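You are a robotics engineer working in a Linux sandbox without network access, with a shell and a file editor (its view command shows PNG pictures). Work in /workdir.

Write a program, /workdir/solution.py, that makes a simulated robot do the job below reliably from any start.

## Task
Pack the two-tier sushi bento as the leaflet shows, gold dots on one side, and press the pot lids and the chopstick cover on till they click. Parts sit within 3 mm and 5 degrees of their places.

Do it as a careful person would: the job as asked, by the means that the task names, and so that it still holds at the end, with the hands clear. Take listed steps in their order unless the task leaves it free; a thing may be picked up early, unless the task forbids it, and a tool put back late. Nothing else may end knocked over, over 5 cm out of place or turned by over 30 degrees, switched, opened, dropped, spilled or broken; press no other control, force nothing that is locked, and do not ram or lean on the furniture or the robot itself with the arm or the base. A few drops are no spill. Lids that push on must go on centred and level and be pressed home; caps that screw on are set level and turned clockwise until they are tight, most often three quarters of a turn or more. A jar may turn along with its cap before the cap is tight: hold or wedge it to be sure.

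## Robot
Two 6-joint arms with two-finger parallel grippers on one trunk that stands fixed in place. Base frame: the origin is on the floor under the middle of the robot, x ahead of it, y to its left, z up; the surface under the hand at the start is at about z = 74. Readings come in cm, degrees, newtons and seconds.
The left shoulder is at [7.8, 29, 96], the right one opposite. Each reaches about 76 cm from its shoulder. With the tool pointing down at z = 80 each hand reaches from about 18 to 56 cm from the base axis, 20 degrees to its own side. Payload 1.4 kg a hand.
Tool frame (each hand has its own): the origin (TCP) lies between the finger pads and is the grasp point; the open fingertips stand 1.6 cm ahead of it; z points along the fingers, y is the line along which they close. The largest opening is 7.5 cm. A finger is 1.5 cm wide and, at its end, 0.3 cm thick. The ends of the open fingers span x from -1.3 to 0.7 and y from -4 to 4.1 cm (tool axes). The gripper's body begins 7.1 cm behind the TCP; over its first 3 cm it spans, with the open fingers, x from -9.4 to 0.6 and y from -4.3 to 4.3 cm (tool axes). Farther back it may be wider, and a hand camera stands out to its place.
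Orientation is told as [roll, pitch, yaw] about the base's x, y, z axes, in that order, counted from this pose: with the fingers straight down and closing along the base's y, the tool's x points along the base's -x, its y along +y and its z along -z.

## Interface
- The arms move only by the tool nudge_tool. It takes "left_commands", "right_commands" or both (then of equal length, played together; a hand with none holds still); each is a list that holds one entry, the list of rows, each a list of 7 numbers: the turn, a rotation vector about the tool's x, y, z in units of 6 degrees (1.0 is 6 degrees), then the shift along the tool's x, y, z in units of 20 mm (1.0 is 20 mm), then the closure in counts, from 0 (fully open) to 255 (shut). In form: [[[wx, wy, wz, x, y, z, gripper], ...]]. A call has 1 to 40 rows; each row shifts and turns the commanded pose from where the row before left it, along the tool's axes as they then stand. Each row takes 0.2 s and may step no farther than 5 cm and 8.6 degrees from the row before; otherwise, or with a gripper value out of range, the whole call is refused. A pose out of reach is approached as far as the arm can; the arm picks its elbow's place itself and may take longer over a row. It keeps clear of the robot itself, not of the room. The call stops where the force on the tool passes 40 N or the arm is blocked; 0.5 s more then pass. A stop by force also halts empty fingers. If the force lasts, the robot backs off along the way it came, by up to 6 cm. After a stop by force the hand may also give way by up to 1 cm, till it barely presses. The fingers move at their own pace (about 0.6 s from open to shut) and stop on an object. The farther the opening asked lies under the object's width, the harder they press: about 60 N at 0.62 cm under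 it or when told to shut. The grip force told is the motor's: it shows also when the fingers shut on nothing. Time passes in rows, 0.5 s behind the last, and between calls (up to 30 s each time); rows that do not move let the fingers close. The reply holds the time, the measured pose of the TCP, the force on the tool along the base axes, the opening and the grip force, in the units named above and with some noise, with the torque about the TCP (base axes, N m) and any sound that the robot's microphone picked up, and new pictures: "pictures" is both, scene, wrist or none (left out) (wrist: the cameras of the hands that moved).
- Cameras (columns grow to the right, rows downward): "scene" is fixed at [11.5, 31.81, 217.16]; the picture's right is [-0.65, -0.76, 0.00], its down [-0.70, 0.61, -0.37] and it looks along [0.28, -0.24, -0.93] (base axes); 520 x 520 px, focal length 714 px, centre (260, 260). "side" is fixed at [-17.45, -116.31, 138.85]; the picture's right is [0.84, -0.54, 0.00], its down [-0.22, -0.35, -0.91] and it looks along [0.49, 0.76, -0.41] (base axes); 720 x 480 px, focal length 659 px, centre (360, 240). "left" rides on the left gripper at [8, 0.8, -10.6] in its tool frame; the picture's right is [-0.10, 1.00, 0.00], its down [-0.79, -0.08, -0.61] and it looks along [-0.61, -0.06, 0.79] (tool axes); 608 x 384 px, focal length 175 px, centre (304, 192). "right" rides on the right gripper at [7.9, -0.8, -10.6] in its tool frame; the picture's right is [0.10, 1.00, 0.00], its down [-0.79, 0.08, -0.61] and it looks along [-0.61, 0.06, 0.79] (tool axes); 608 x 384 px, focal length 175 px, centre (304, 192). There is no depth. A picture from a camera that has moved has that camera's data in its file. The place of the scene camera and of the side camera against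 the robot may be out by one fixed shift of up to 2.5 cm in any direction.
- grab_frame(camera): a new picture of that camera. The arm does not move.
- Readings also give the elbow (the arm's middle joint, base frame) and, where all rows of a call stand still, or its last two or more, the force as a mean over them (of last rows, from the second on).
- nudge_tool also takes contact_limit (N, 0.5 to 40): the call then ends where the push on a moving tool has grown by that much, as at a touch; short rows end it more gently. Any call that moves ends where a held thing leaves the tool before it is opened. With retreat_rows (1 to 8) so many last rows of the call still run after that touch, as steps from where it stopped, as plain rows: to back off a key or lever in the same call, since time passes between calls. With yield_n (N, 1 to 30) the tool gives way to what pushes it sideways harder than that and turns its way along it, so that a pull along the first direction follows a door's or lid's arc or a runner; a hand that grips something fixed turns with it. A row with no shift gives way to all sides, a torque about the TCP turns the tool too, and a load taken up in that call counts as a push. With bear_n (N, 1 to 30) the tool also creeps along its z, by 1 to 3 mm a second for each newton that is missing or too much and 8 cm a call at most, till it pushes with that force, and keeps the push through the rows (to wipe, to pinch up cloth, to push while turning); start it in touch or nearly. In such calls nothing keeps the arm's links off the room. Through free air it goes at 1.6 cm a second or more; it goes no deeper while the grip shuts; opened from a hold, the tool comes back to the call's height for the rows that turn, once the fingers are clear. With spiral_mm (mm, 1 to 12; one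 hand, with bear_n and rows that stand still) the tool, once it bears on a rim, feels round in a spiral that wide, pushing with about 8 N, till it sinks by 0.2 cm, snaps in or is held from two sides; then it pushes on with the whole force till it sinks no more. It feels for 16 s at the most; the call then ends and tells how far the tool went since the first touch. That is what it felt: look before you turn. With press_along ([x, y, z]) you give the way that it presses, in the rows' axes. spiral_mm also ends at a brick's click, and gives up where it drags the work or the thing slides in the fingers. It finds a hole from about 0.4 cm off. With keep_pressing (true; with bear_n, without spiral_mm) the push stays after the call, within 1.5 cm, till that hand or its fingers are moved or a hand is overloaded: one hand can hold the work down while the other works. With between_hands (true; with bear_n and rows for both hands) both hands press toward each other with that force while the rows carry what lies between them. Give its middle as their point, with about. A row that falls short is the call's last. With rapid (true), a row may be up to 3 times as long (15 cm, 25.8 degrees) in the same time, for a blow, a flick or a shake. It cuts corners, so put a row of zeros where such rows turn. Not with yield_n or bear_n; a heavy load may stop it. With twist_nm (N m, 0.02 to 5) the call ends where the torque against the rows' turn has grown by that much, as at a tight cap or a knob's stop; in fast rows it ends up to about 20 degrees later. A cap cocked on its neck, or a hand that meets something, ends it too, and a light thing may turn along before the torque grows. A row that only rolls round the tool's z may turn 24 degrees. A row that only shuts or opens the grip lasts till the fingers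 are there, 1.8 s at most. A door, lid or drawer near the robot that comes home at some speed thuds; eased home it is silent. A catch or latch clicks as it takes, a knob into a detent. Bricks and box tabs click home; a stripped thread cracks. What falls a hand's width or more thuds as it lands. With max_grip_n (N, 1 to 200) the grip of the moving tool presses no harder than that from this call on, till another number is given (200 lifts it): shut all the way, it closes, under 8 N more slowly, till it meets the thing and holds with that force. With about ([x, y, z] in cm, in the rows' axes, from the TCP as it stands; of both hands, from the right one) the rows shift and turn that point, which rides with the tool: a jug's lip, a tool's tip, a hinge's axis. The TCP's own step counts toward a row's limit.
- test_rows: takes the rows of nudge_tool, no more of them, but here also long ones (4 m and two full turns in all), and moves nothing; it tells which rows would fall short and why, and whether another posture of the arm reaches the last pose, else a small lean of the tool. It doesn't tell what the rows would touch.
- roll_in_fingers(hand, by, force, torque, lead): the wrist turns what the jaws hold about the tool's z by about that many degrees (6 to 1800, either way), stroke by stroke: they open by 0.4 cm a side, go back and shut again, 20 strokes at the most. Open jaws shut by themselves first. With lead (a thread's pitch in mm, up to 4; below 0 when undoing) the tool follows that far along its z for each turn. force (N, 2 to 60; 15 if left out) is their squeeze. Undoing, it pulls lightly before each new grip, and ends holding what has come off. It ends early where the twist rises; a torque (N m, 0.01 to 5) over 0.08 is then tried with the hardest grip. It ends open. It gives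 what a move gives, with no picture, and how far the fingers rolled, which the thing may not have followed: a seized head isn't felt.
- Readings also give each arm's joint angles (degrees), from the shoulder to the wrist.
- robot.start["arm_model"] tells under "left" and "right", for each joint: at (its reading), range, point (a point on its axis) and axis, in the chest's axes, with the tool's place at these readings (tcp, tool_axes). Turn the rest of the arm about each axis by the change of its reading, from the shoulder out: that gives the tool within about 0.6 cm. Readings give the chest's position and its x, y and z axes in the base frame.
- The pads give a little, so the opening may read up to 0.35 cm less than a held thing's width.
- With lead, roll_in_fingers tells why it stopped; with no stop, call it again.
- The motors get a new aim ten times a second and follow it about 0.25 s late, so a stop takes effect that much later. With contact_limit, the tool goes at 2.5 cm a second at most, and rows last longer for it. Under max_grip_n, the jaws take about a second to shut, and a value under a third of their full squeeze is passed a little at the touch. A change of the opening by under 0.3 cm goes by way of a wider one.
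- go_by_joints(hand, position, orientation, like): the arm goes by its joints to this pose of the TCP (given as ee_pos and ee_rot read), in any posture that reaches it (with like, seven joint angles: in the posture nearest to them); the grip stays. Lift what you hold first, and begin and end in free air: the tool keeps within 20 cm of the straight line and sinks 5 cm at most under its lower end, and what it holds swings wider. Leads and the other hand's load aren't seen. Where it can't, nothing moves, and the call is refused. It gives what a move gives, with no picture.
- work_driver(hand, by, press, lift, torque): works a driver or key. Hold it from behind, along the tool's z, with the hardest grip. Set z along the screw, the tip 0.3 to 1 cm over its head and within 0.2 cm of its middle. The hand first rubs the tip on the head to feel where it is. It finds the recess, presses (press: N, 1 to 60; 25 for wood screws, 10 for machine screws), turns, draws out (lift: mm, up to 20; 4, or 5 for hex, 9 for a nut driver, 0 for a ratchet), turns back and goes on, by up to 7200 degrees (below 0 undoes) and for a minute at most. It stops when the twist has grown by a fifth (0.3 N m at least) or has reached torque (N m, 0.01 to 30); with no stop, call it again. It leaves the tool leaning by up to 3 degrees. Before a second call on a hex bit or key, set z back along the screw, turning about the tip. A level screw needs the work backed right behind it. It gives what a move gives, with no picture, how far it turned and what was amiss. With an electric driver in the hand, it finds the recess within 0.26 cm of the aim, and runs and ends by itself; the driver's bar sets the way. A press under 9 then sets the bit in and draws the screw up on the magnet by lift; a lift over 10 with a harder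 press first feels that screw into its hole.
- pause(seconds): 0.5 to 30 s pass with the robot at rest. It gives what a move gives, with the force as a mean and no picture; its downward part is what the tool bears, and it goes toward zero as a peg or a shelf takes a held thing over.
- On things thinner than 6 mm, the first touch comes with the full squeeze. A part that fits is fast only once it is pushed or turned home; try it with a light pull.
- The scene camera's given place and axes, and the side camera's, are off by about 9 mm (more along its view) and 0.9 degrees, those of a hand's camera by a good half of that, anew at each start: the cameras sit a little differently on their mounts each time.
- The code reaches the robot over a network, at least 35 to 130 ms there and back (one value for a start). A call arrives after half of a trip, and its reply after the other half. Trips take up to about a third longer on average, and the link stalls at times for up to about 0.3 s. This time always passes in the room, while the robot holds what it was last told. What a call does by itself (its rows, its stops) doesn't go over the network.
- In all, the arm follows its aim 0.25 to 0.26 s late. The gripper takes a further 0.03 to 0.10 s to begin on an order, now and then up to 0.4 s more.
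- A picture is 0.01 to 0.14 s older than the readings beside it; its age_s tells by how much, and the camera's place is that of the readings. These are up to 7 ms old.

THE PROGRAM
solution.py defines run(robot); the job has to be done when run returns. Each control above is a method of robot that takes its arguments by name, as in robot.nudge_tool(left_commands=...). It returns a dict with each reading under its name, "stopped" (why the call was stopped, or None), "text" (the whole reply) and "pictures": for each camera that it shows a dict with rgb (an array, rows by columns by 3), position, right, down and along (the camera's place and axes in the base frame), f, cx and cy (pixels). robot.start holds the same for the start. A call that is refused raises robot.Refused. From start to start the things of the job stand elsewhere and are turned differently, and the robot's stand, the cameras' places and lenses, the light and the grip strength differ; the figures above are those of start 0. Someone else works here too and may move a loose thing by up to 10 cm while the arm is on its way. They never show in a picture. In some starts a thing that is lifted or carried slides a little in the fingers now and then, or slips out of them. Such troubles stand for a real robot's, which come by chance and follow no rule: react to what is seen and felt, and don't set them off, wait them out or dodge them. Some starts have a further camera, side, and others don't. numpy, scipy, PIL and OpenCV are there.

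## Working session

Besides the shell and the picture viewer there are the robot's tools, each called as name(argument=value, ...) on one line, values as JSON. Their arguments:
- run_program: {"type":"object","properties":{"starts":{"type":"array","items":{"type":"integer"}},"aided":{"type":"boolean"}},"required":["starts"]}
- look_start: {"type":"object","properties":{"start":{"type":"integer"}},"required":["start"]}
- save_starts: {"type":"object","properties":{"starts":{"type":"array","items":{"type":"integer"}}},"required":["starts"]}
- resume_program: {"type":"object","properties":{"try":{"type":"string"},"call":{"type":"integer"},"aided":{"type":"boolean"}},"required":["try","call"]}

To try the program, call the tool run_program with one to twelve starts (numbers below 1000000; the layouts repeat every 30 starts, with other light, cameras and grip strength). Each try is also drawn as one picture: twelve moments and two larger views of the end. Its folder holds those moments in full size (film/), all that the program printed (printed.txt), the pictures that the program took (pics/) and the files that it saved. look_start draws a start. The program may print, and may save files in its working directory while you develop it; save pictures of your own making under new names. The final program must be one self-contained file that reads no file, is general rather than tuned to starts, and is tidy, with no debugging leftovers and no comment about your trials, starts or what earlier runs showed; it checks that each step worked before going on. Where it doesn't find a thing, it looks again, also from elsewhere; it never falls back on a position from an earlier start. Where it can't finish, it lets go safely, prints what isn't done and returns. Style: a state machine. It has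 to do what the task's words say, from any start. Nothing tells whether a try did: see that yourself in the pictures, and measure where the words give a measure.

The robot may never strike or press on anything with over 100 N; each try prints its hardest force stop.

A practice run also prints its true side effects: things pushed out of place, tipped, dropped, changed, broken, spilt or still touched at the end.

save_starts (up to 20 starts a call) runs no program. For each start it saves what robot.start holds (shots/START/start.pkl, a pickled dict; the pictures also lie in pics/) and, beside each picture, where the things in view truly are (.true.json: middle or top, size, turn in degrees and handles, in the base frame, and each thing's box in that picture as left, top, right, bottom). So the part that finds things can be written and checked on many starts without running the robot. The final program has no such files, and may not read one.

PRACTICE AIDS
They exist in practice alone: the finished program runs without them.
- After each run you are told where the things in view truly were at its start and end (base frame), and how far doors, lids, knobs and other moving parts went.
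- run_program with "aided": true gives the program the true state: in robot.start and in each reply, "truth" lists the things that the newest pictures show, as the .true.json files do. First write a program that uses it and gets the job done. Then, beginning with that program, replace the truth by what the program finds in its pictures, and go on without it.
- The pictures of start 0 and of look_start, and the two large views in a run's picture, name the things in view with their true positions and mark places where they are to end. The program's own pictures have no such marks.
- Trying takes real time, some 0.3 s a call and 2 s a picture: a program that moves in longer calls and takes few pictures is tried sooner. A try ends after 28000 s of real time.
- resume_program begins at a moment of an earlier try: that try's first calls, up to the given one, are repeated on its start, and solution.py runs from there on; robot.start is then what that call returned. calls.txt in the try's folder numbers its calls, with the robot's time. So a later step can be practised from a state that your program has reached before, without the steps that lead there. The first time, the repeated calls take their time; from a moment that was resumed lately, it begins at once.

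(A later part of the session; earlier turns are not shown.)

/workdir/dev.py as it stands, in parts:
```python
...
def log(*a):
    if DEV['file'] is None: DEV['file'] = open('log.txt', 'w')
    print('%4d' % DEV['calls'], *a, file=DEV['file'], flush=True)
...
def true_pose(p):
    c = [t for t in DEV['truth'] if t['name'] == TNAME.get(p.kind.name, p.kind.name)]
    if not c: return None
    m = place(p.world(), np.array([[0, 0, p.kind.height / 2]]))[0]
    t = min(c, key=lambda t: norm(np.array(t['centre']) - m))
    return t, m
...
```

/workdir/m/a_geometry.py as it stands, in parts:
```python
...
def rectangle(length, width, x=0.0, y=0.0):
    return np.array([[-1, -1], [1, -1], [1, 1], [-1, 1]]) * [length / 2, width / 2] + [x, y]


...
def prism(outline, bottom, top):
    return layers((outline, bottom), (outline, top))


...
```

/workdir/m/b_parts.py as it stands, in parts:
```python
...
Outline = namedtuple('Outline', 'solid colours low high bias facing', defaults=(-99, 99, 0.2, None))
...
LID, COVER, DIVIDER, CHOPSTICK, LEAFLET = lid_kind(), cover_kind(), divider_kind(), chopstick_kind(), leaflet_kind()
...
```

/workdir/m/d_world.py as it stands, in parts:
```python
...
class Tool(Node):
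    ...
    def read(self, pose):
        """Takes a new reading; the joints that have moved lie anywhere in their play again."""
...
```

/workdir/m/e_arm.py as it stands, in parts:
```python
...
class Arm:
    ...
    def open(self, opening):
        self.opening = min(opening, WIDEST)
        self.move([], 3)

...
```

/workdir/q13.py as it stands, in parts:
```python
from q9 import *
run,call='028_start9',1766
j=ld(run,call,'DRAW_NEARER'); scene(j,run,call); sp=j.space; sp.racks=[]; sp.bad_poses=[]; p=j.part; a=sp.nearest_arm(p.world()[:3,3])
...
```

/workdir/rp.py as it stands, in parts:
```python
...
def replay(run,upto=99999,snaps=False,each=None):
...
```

View /workdir/v/a.png

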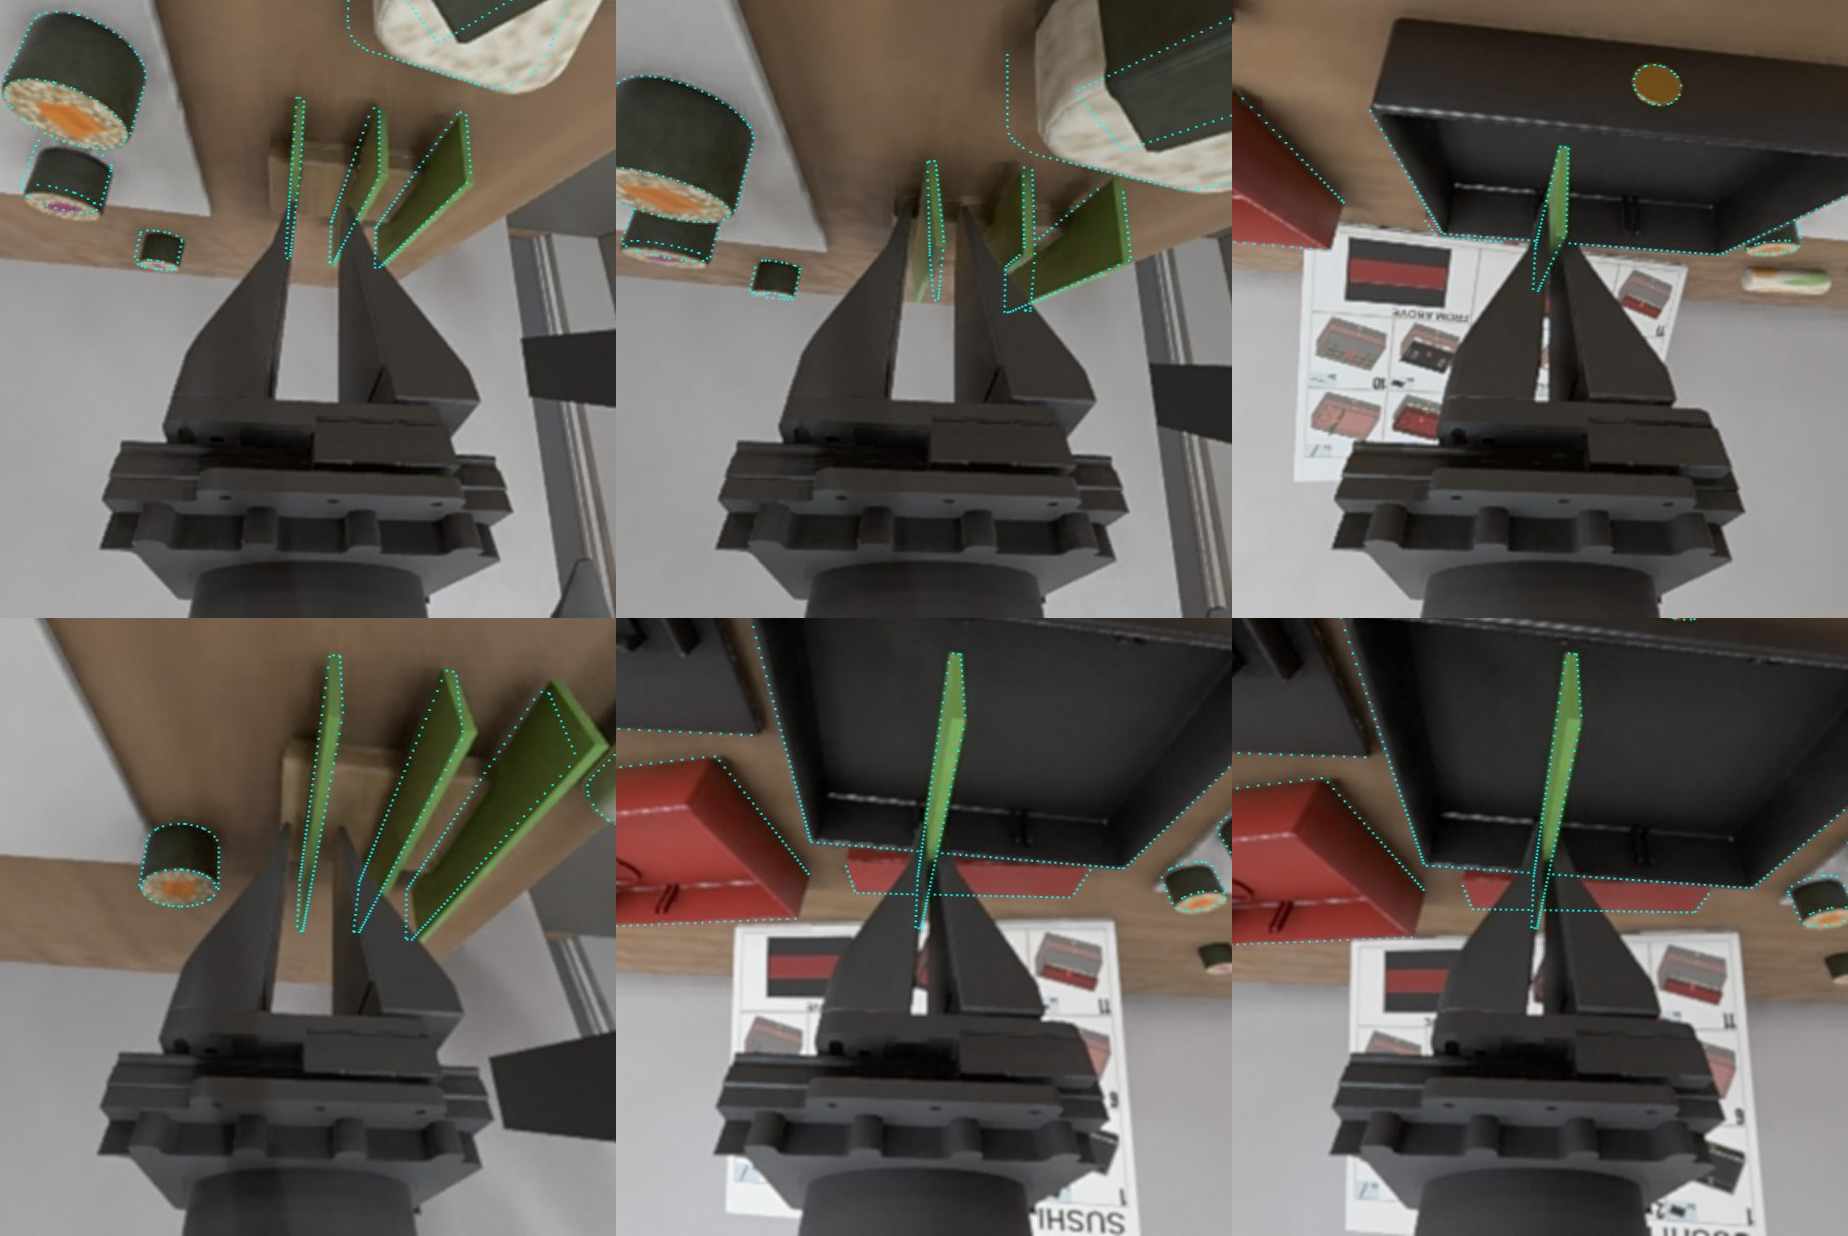

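```bash
cd /workdir; cat rp.py; cat ed.py; cat build.py; cat m/a_geometry.py | sed -n 1,245p
```

```text
"""replay: python3 rp.py RUN [upto]"""
import glob,sys,os,pickle,numpy as np
from PIL import Image
src=''.join(open(f).read() for f in sorted(glob.glob('/workdir/m/*.py')))+'\n'+open('/workdir/dev.py').read()
exec(compile(src,'all','exec'))
def recording(run):
    d='/workdir/runs/'+run; L=pickle.load(open(d+'/replies.pkl','rb')); E=pickle.load(open(d+'/events.pkl','rb'))
    R={}; files={c:sorted(glob.glob(f'{d}/pics/*_{c}.png'),key=lambda f:int(os.path.basename(f).split('_')[0])) for c in('scene','left','right','side')}
    for n,a,o in L:
        R[o['call']]=o
        for c,p in o['pictures'].items(): p['file']=files[c].pop(0)
    return R,E
def loaded(p):
    return dict(p,rgb=np.array(Image.open(p['file']))[...,:3])
def replay(run,upto=99999,snaps=False,each=None):
    R,E=recording(run); out='/tmp/rp/'+run; os.makedirs(out,exist_ok=True); os.chdir(out)
    for f in glob.glob('s*.jpg'): os.remove(f)
    DEV.update(n=0,calls=0,file=open('log.txt','w'),snap=snaps,truth={})
    class Rb: start=dict(R[0],pictures={c:loaded(p) for c,p in R[0]['pictures'].items()})
    Arm.open=Arm.rise=Arm.ease=Workspace.lift=lambda *a:None
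    sp=Workspace(Rb); now=0; arms={a.side:a for a in sp.arms}
    def dec(t):
        k,v=t
        if k=='P': return [n for n in sp.model.nodes if isinstance(n,Part)][v]
        if k=='A': return arms[v]
        if k=='K': return ALL_KINDS[v]
        if k=='L': return [dec(x) for x in v]
        if k=='pic': return loaded(next(iter(R[v]['pictures'].values())))
        if k=='reply': return R[v]
        if k=='V': return v
        return globals()[k](*v)
    A={o['call']:a for n,a,o in pickle.load(open(f'/workdir/runs/{run}/replies.pkl','rb'))}
    for call,name,args in E:
        if call>upto: break
        while now<call:
            now+=1; o=R[now]
            for s in arms:
                if s+'_commands' in A[now]: arms[s].take(o)
            if o.get('truth'): DEV['truth']=o['truth']['things'] if isinstance(o['truth'],dict) else o['truth']
            if 'scene' in o['pictures']: sp.scene=View(loaded(o['pictures']['scene']),sp.overhead_gain,sp.overhead.world())
        DEV['calls']=call; a=[dec(x) for x in args]
        if each: each(sp,call,name,a,'before')
        try: r=getattr(sp,name)(*a)
        except Trouble as t: log('TROUBLE',t); r=None
        if each: each(sp,call,name,a,r)
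    os.chdir('/workdir'); return sp
if __name__=='__main__': replay(sys.argv[1],int(sys.argv[2]) if sys.argv[2:] else 99999,1)
def sub(f,*pairs):
    p='/workdir/m/'+f.removesuffix('.py')+'.py' if '/' not in f else f; s=open(p).read()
    for a,b in zip(pairs[::2],pairs[1::2]):
        assert s.count(a)==1,(f,s.count(a),a[:80]); s=s.replace(a,b)
    open(p,'w').write(s)
def between(f,a,b,new):
    p='/workdir/m/'+f.removesuffix('.py')+'.py'; s=open(p).read(); assert s.count(a)==1,(f,a); i=s.index(a); j=s.index(b,i+1) if b else len(s); open(p,'w').write(s[:i]+new+s[j:])
import glob,sys,re
src=''.join(open(f).read() for f in sorted(glob.glob('/workdir/m/*.py')))
if sys.argv[1:2]==['final']:
    src=''.join(l for l in src.splitlines(True) if not l.rstrip().endswith('#D'))
else:
    src+=''.join('\n'+open(f).read() for f in sys.argv[1:])+open('/workdir/dev.py').read()
open('/workdir/solution.py','w').write(src); compile(src,'s','exec'); print(len(src.splitlines()),'lines')
"""Packs the two-tier sushi bento as the leaflet shows.

The program keeps a model of the table: every part has a pose with an uncertainty, and so have the
arms' joint errors and the cameras' mounts. Each picture corrects that model through the outlines of
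the parts. A state machine takes the leaflet's steps in order; for each one it looks, plans a grasp,
carries the part, aligns it by sight, sets it in and checks the result.

Lengths are in cm and angles in degrees, but for rotation vectors, which are in radians.
"""
import copy
import math
from collections import namedtuple
from enum import Enum, auto
from functools import lru_cache
from heapq import heappop, heappush
from itertools import product

import cv2
import numpy as np
from scipy.spatial import ConvexHull
from scipy.spatial.transform import Rotation

TABLE = 74.0
DEG = math.pi / 180
UP = np.array([0.0, 0.0, 1.0])


# ---------------------------------------------------------------------------------------- poses

def shift(x=0.0, y=0.0, z=0.0):
    pose = np.eye(4)
    pose[:3, 3] = x, y, z
    return pose


def turn(axis, degrees):
    """The pose that turns about 'x', 'y' or 'z'; an array of angles gives an array of poses."""
    angle = np.radians(degrees)
    i, j = {'x': (1, 2), 'y': (2, 0), 'z': (0, 1)}[axis]
    pose = np.tile(np.eye(4), np.shape(angle) + (1, 1))
    pose[..., i, i] = pose[..., j, j] = np.cos(angle)
    pose[..., j, i] = np.sin(angle)
    pose[..., i, j] = -np.sin(angle)
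    return pose


def upright(x, y, z, yaw=0.0):
    return shift(x, y, z) @ turn('z', yaw)


def pose_of(step):
    """The pose of a step: a shift followed by a rotation vector."""
    pose = shift(*step[:3])
    pose[:3, :3] = cv2.Rodrigues(np.array(step[3:], float))[0]
    return pose


def step_of(pose):
    return np.r_[pose[:3, 3], Rotation.from_matrix(pose[:3, :3]).as_rotvec()]


def inverse(pose):
    result = np.zeros_like(pose)
    result[..., :3, :3] = np.swapaxes(pose[..., :3, :3], -1, -2)
    result[..., :3, 3:] = -result[..., :3, :3] @ pose[..., :3, 3:]
    result[..., 3, 3] = 1
    return result


def place(pose, points):
    """Points given in the pose's frame, in the frame that the pose is given in."""
    return points @ np.swapaxes(pose[..., :3, :3], -1, -2) + pose[..., None, :3, 3]


def adjoint(pose):
    """Carries a small step from the pose's own axes to the outer ones."""
    result = np.zeros((6, 6))
    result[:3, :3] = result[3:, 3:] = pose[:3, :3]
    result[:3, 3:] = np.cross(pose[:3, 3], pose[:3, :3].T).T
    return result


def yaw_of(pose):
    return math.degrees(math.atan2(pose[1, 0] - pose[0, 1], pose[0, 0] + pose[1, 1]))


def lean_of(pose):
    return math.degrees(math.acos(np.clip(pose[2, 2], -1, 1)))


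def wrap(angle, period=360):
    return (angle + period / 2) % period - period / 2


def norm(vectors):
    return np.linalg.norm(vectors, axis=-1)


def spread(along, up, lean, yaw):
    """Standard deviations of a pose: sideways, upward, in lean and in yaw."""
    return np.array([along, along, up, lean * DEG, lean * DEG, yaw * DEG])


# ----------------------------------------------------------------------------------- kinematics

DOWN = turn('y', 180)
SHOULDER_OUT, SHOULDER_HEIGHT = 2.0, 96.0
UPPER_ARM, FOREARM, WRIST = 26.4, 25.224, 7.39
HAND = np.array([4.4, 0.0, 16.64])
JOINT_LOW, JOINT_HIGH = np.array([-110, -60, 9, -72, -86, -117]), np.array([110, 116, 150, 100.5, 86, 117])
JOINT_SPARE = np.array([0, 2, 4, 2, 5, 5])
JOINT_STIFFNESS = np.array([140, 140, 140, 25, 17, 17])  # N cm for each degree
JOINT_FRICTION = np.array([0, 0.4, 0.2, 0.25, 0.15, 0.1])  # degrees by which a moving joint trails


def forward(foot, q):
    """The tool's pose at joint angles q, and the step that a turn of each joint gives."""
    links = [(shift(*foot, SHOULDER_HEIGHT), 'z', q[0]), (shift(SHOULDER_OUT), 'y', q[1]),
             (shift(z=UPPER_ARM), 'y', q[2]), (shift(z=FOREARM), 'y', q[3]),
             (shift(z=WRIST) @ DOWN, 'x', q[4]), (np.eye(4), 'z', q[5])]
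    pose, twists = np.eye(4), []
    for link, axis, angle in links:
        pose = pose @ link @ turn(axis, angle)
        direction = pose[:3, 'xyz'.index(axis)]
        twists.append(np.r_[np.cross(pose[:3, 3], direction), direction])
    return pose @ DOWN @ shift(*HAND), np.array(twists).T


def backward(foot, pose):
    """The joint angles for a pose of the tool, or for an array of poses; out of reach, the arm points toward it."""
    wrist = pose[..., :3, 3] - pose[..., :3, :3] @ HAND
    dx, dy = wrist[..., 0] - foot[0], wrist[..., 1] - foot[1]
    azimuth = np.degrees(np.arctan2(dy, dx))
    local = turn('z', -azimuth) @ pose
    tilt = np.degrees(np.arctan2(local[..., 0, 2], -local[..., 2, 2]))
    side = np.degrees(np.arcsin(np.clip(local[..., 1, 2], -1, 1)))
    rest = turn('x', -side) @ turn('y', tilt) @ local @ DOWN
    spin = np.degrees(np.arctan2(rest[..., 1, 0], rest[..., 0, 0]))
    out = np.hypot(dx, dy) - SHOULDER_OUT - WRIST * np.sin(tilt * DEG)
    up = wrist[..., 2] - SHOULDER_HEIGHT + WRIST * np.cos(tilt * DEG)
    bend = (out ** 2 + up ** 2 - UPPER_ARM ** 2 - FOREARM ** 2) / (2 * UPPER_ARM * FOREARM)
    elbow = np.arccos(np.clip(bend, -1, math.cos(JOINT_LOW[2] * DEG)))
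    shoulder = np.arctan2(out, up) - np.arctan2(FOREARM * np.sin(elbow), UPPER_ARM + FOREARM * np.cos(elbow))
    return np.stack([azimuth, shoulder / DEG, elbow / DEG, 180 - tilt - (shoulder + elbow) / DEG, side, spin], -1)


def within_range(q):
    return np.clip(q, JOINT_LOW + JOINT_SPARE * [0, 0.5, 0, 0.5, 0.5, 0.5], JOINT_HIGH - JOINT_SPARE / 2)


def strain(q):
    """How awkward joint angles are: infinite near their limits."""
    stretched = (np.maximum(50 - q[..., 2], 0) / 30) ** 2 + (np.maximum(27 - q[..., 2], 0) / 4) ** 2
    cost = stretched + (q[..., 4] / 45) ** 2 + (q[..., 5] / 110) ** 4
    return np.where(((q > JOINT_LOW + JOINT_SPARE) & (q < JOINT_HIGH - JOINT_SPARE)).all(-1), cost, np.inf)


# --------------------------------------------------------------------------------------- solids

class Solid:
    """The convex hull of some points."""

    def __init__(self, points):
        hull = ConvexHull(points)
        self.points = hull.points[hull.vertices]
        self.centre = self.points.mean(0)
        self.planes = np.unique(hull.equations.round(5) + 0.0, axis=0)
        edges = [(np.delete(corners, k), face, other)
                 for face, corners in enumerate(hull.simplices) for k, other in enumerate(hull.neighbors[face])
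                 if face < other and hull.equations[face, :3] @ hull.equations[other, :3] < 0.99999]
        self.edges = np.array([hull.points[ends] for ends, _, _ in edges])
        self.sides = np.array([hull.equations[[face, other]] for _, face, other in edges])

    def silhouette(self, eye):
        facing = self.sides[..., :3] @ eye + self.sides[..., 3] > 0
        return self.edges[facing[:, 0] != facing[:, 1]]

    def hides(self, eye, points, margin):
        """Which of the points it covers, seen from the eye."""
        start = self.planes[:, :3] @ eye + self.planes[:, 3] - margin
        slope = (points - eye) @ self.planes[:, :3].T
        crossing = -start / np.where(np.abs(slope) < 1e-9, 1e-9, slope)
        enter = np.where(slope < 0, crossing, 0).max(1)
        return enter < np.where(slope < 0, 1, crossing).min(1).clip(max=1)


class Body:
    """Several solids as one, with points along their edges."""

    def __init__(self, solids):
        edges = np.vstack([solid.edges for solid in solids])
        points = np.vstack([np.linspace(a, b, 2 + int(norm(b - a) / 0.4)) for a, b in edges])
        self.blocks, self.points = solids, points[np.unique((points / 0.15).round(), axis=0, return_index=True)[1]]
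        self.corners = np.vstack([solid.points for solid in solids])
        self.planes = np.vstack([solid.planes for solid in solids])
        self.starts = np.cumsum([0] + [len(solid.planes) for solid in solids[:-1]])
        self.low, self.high = self.corners.min(0), self.corners.max(0)

    def distance(self, points, reach):
        """The distance of the nearest point, up to reach; below zero inside."""
        near = points[((points > self.low - reach) & (points < self.high + reach)).all(1)]
        if not len(near):
            return reach
        sides = near @ self.planes[:, :3].T + self.planes[:, 3]
        return min(reach, np.maximum.reduceat(sides, self.starts, axis=1).min())

    def gap(self, other, relative, reach):
        """The gap, up to reach, to another body that has this pose in the body's frame."""
        corners = place(relative, other.corners)
        if (corners.min(0) > self.high + reach).any() or (corners.max(0) < self.low - reach).any():
            return reach
        return min(self.distance(place(relative, other.points), reach),
                   other.distance(place(inverse(relative), self.points), reach))


def rectangle(length, width, x=0.0, y=0.0):
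    return np.array([[-1, -1], [1, -1], [1, 1], [-1, 1]]) * [length / 2, width / 2] + [x, y]


def circle(radius, x=0.0, y=0.0, corners=24):
    angle = np.arange(corners) * 2 * math.pi / corners
    return np.c_[np.cos(angle), np.sin(angle)] * radius * (1 + 3.3 / corners ** 2) + [x, y]


def rounded(polygon, radius, corners=16):
    """A convex polygon grown by a radius."""
    points = (np.asarray(polygon)[:, None] + circle(radius, corners=corners)).reshape(-1, 2)
    return points[ConvexHull(points).vertices]


def layers(*levels):
    """The solid through outlines at several heights."""
    return Solid(np.vstack([np.c_[outline, np.full(len(outline), z)] for outline, z in levels]))


def prism(outline, bottom, top):
    return layers((outline, bottom), (outline, top))


def box(xs, ys, zs):
    return Solid(np.array([[x, y, z] for x in xs for y in ys for z in zs], float))


def moved(solid, pose):
    return Solid(place(pose, solid.points))
```

```bash
cd /workdir; export OMP_NUM_THREADS=1; cat > dv2.py <<'EOF'
import sys,re,rp,numpy as np
from rp import *
th,bias=float(sys.argv[1]),float(sys.argv[2])
DIVIDER.outlines[:]=[Outline(prism(rectangle(12.5,th),0,3.1),('green',),bias=bias)]
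out=[]
for n in (0,1,11,13,15,16,17,2,4,6,9):
    run=f'028_start{n}'; L=open(f'runs/{run}/log.txt').read().split('\n')
    sd=[int(l.split()[0]) for l in L if 'STATE SET_DOWN' in l and 'divider' in l][:2]
    sd=[c for c in sd if c<260]
    res={}
    def each(sp,call,name,a,r):
        if name=='observe' and not isinstance(r,str) and len(a[2])==2 and a[2][0].kind is DIVIDER and a[0].held:
            for c in sd:
                if c<call<c+14:
                    e=[(lambda t:t[1]-t[0]['centre'])(true_pose(p)) for p in a[2]]; res[c]=e[0]-e[1]
    replay(run,sd[-1]+14,False,each)
    out+=list(res.values()); print(n,*res.values(),end=' | ')
out=np.array(out); print('\n',th,bias,'median',np.median(out,0),'mad',np.median(np.abs(out),0),'rms',np.sqrt((out**2).mean(0)))
EOF
(time python dv2.py 0.3 0.2; python dv2.py 0.3 0.6) > /tmp/a.txt 2>&1 & (python dv2.py 0.25 0.2; python dv2.py 0.25 0.6) > /tmp/b.txt 2>&1; wait; cat /tmp/a.txt /tmp/b.txt
```

```text
0 [ 0.45 -0.16 -0.14] [-0.07  0.02 -0.  ] | 1 [ 0.47  0.01 -0.25] | 11 [ 0.17  0.1  -0.16] [-0.02 -0.2   0.13] | 13 [ 0.09  0.03 -0.15] [ 0.11  0.06 -0.09] | 15 [0.02 0.02 0.04] [ 0.03  0.03 -0.01] | 16 [ 0.29 -0.05 -0.19] [-0.17  0.06 -0.6 ] | 17 [-0.08 -0.01 -0.03] [ 0.08  0.03 -0.18] | 2 [ 0.15  0.09 -0.16] [ 0.14  0.04 -0.09] | 4 [ 0.26  0.   -0.13] [ 0.24  0.11 -0.15] | 6 [ 0.21  0.06 -0.17] [ 0.07  0.03 -0.03] | 9 [0.04 0.04 0.11] [ 0.01 -0.02  0.01] | 
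 0.3 0.2 median [ 0.09  0.03 -0.13] mad [0.11 0.04 0.13] rms [0.2  0.08 0.18]

real	1m51.369s
user	1m48.036s
sys	0m1.831s
0 [ 0.2  -0.09 -0.08] [0.06 0.02 0.05] | 1 [-0.12  0.04  0.08] | 11 [-0.06  0.01  0.11] [ 0.06 -0.1   0.03] | 13 [ 0.06  0.03 -0.07] [ 0.12  0.07 -0.09] | 15 [ 0.07  0.04 -0.05] [ 0.04  0.02 -0.07] | 16 [ 0.35  0.02 -0.07] [-0.34  0.25 -0.33] | 17 [-0.07 -0.01  0.08] [-0.01  0.01 -0.01] | 2 [0.01 0.08 0.04] [ 0.15  0.04 -0.07] | 4 [ 0.17 -0.01 -0.08] [ 0.15  0.1  -0.06] | 6 [ 0.2   0.07 -0.15] [0.06 0.03 0.04] | 9 [0.05 0.06 0.04] [ 0.03 -0.01  0.06] | 
 0.3 0.6 median [ 0.06  0.03 -0.05] mad [0.07 0.04 0.07] rms [0.15 0.08 0.1 ]
0 [ 0.33 -0.09 -0.19] [ 0.12  0.03 -0.18] | 1 [-0.12  0.18 -0.45] | 11 [ 0.08  0.07 -0.03] [ 0.04 -0.21  0.06] | 13 [ 0.08  0.03 -0.09] [ 0.11  0.05 -0.14] | 15 [ 0.13  0.03 -0.11] [ 0.03  0.05 -0.12] | 16 [ 0.35 -0.05 -0.22] [-0.38  0.07 -0.49] | 17 [-0.06  0.01 -0.14] [ 0.11  0.03 -0.32] | 2 [0.01 0.05 0.01] [ 0.14 -0.02 -0.06] | 4 [ 0.21 -0.01 -0.09] [ 0.16  0.09 -0.06] | 6 [ 0.24  0.05 -0.26] [ 0.02 -0.    0.09] | 9 [-0.05  0.01  0.2 ] [-0.1  -0.02  0.34] | 
 0.25 0.2 median [ 0.08  0.03 -0.11] mad [0.11 0.05 0.14] rms [0.17 0.07 0.22]
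0 [ 0.27 -0.15 -0.09] [ 0.11 -0.03  0.01] | 1 [ 0.33  0.05 -0.18] | 11 [0.04 0.02 0.02] [ 0.03 -0.21  0.05] | 13 [ 0.04  0.03 -0.06] [ 0.06  0.07 -0.02] | 15 [ 0.07  0.03 -0.05] [ 0.02  0.03 -0.04] | 16 [ 0.14 -0.01  0.02] [-0.41  0.36 -0.32] | 17 [-0.06  0.01  0.07] [0.01 0.01 0.01] | 2 [0.   0.07 0.09] [ 0.1   0.02 -0.01] | 4 [ 0.14  0.02 -0.05] [ 0.15  0.1  -0.05] | 6 [ 0.16  0.13 -0.12] [0.02 0.02 0.15] | 9 [-0.01  0.02  0.17] [-0.02 -0.01  0.11] | 
 0.25 0.6 median [ 0.04  0.02 -0.01] mad [0.06 0.03 0.05] rms [0.15 0.11 0.11]
```

```bash
cd /workdir; export OMP_NUM_THREADS=1; python dv2.py 0.27 1.0 > /tmp/a.txt 2>&1 & python dv2.py 0.27 0.7 > /tmp/b.txt 2>&1; wait; cat /tmp/a.txt /tmp/b.txt; cat x_div.py; diff -q bak/m_0700/h_task.py m/h_task.py; ls bak
```

```text
0 [ 0.2  -0.08 -0.04] [-0.28 -0.02  0.14] | 1 [-0.    0.05 -0.  ] | 11 [-0.02  0.14  0.03] [ 0.11 -0.01 -0.08] | 13 [ 0.02  0.03 -0.03] [ 0.04  0.08 -0.  ] | 15 [ 0.05  0.   -0.06] [ 0.07  0.03 -0.13] | 16 [ 0.05 -0.06  0.06] [-0.47  0.21 -0.24] | 17 [-0.05  0.01 -0.06] [ 0.03  0.01 -0.11] | 2 [-0.05  0.08  0.09] [ 0.09  0.04 -0.03] | 4 [ 0.09  0.01 -0.03] [ 0.13  0.11 -0.02] | 6 [ 0.19  0.06 -0.16] [0.02 0.03 0.17] | 9 [-0.05  0.06  0.09] [ 1.06 -0.02 -0.08] | 
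 0.27 1.0 median [ 0.04  0.03 -0.03] mad [0.05 0.04 0.06] rms [0.27 0.07 0.1 ]
0 [ 0.29 -0.13 -0.08] [ 0.11 -0.02 -0.07] | 1 [ 0.32  0.07 -0.17] | 11 [-0.07  0.02  0.14] [ 0.14 -0.02 -0.1 ] | 13 [ 0.06  0.03 -0.08] [ 0.12  0.09 -0.15] | 15 [ 0.03  0.03 -0.01] [ 0.05  0.03 -0.1 ] | 16 [ 0.29  0.   -0.06] [-0.36  0.26 -0.35] | 17 [-0.08 -0.    0.08] [ 0.01  0.   -0.  ] | 2 [-0.02  0.08  0.09] [ 0.11  0.03 -0.02] | 4 [ 0.1  0.  -0. ] [ 0.15  0.1  -0.04] | 6 [ 0.25  0.07 -0.27] [0.02 0.01 0.14] | 9 [0.02 0.05 0.1 ] [ 1.05 -0.02  0.03] | 
 0.27 0.7 median [ 0.1   0.03 -0.04] mad [0.11 0.03 0.08] rms [0.28 0.08 0.13]


def hook(job, state):
    if state.name == 'CHOOSE' and not any(job.placed):
        for i in list(range(2, 8)) + list(range(10, 20)): job.placed[i] = True
    return state
PATIENCE = 2
Files bak/m_0700/h_task.py and m/h_task.py differ
m_0000
m_0110
m_0215
m_0400
m_0500
m_0700
m_1927
m_1945
m_2000
m_2230
```

```bash
cd /workdir; export OMP_NUM_THREADS=1; python - <<'EOF'
from rp import *
DIVIDER.outlines[:]=[Outline(prism(rectangle(12.5,0.27),0,3.1),('green',),bias=0.7)]
replay('028_start9',140,1)
EOF
grep -E "match divider|snap|TRUTH divider" /tmp/rp/028_start9/log.txt | awk '$1>100' | cut -c1-140 | head -40
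```

```text
 104     match divider 80 0.58 chi 1 blur 2.2 [-0.05 -0.11 -0.02 -0.88  0.34  0.09]
 104   snap 28 ['black tier', 'divider'] [True, True]
 104     TRUTH divider [ 0.2  -0.18  0.37] yaw -0.1 lean 1.2/0
 107     match divider 100 0.84 chi 1 blur 3.0 [-0.18  0.16 -0.02 -0.03  0.49 -0.04]
 107     match divider 94 0.51 chi 1 blur 1.9 [ 0.03  0.04 -0.01  0.36  0.17  0.34]
 107   snap 29 ['divider'] [True]
 107     TRUTH divider [-0.    0.95  0.04] yaw 0.6 lean 2.7/0
 111     match divider 84 0.79 chi 6 blur 3.1 [ 0.42  0.32  0.06 -2.27  0.49  0.43]
 111     match divider 69 0.87 chi 1 blur 1.8 [-0.13 -0.06 -0.05 -0.13  0.11 -0.03]
 111   snap 30 ['divider'] [True]
 111     TRUTH divider [-0.05  1.08  0.08] yaw 0.6 lean 1.1/0
 117     match divider 77 0.65 chi 1 blur 2.9 [ 0.1   0.11  0.02 -0.3   0.02  0.13]
 117     match divider 65 0.84 chi 0 blur 1.7 [-0.02 -0.03 -0.04 -0.04 -0.05 -0.02]
 117   snap 31 ['divider'] [True]
 117     TRUTH divider [-0.07  1.1   0.09] yaw 0.5 lean 1.1/0
 124     match divider 93 0.75 chi 2 blur 3.1 [-0.17  0.08 -0.11 -0.49  0.16  0.01]
 124     match divider 63 0.81 chi 1 blur 1.8 [ 0.06 -0.05  0.   -0.39 -0.08  0.04]
 124   snap 32 ['divider'] [True]
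 124     TRUTH divider [-0.07  1.    0.07] yaw 0.5 lean 1.2/0
 129     match divider 36 0.76 chi 1 blur 2.4 [-0.06  0.   -0.04 -0.92 -1.42  0.22]
 129     match divider 84 0.84 chi 1 blur 2.4 [ 0.07  0.12  0.01 -0.06 -0.07 -0.04]
 129   snap 33 ['divider'] [True]
 129     TRUTH divider [-0.01  0.87 -0.11] yaw 0.4 lean 1.0/0
 132     match divider 36 0.76 chi 0 blur 2.2 [-0.   -0.02  0.   -0.06 -0.09 -0.18]
 132     match divider 70 0.92 chi 1 blur 1.3 [ 0.06  0.03 -0.12  0.39 -1.66  0.11]
 132   snap 34 ['divider', 'black tier'] [True, True]
 132     TRUTH divider [ 1.15 -0.15  0.04] yaw 0.4 lean 0.7/1 rel [1.   0.02 0.05]
 139     match divider 36 0.78 chi 0 blur 2.2 [-0.01 -0.02 -0.01 -0.18 -0.25 -0.2 ]
 139     match divider 73 0.86 chi 0 blur 1.1 [0.   0.02 0.01 0.27 0.01 0.  ]
 139   snap 35 ['divider', 'black tier'] [True, True]
 139     TRUTH divider [ 1.21 -0.19  0.02] yaw 0.6 lean 0.9/1 rel [ 1.05 -0.02  0.03]
```

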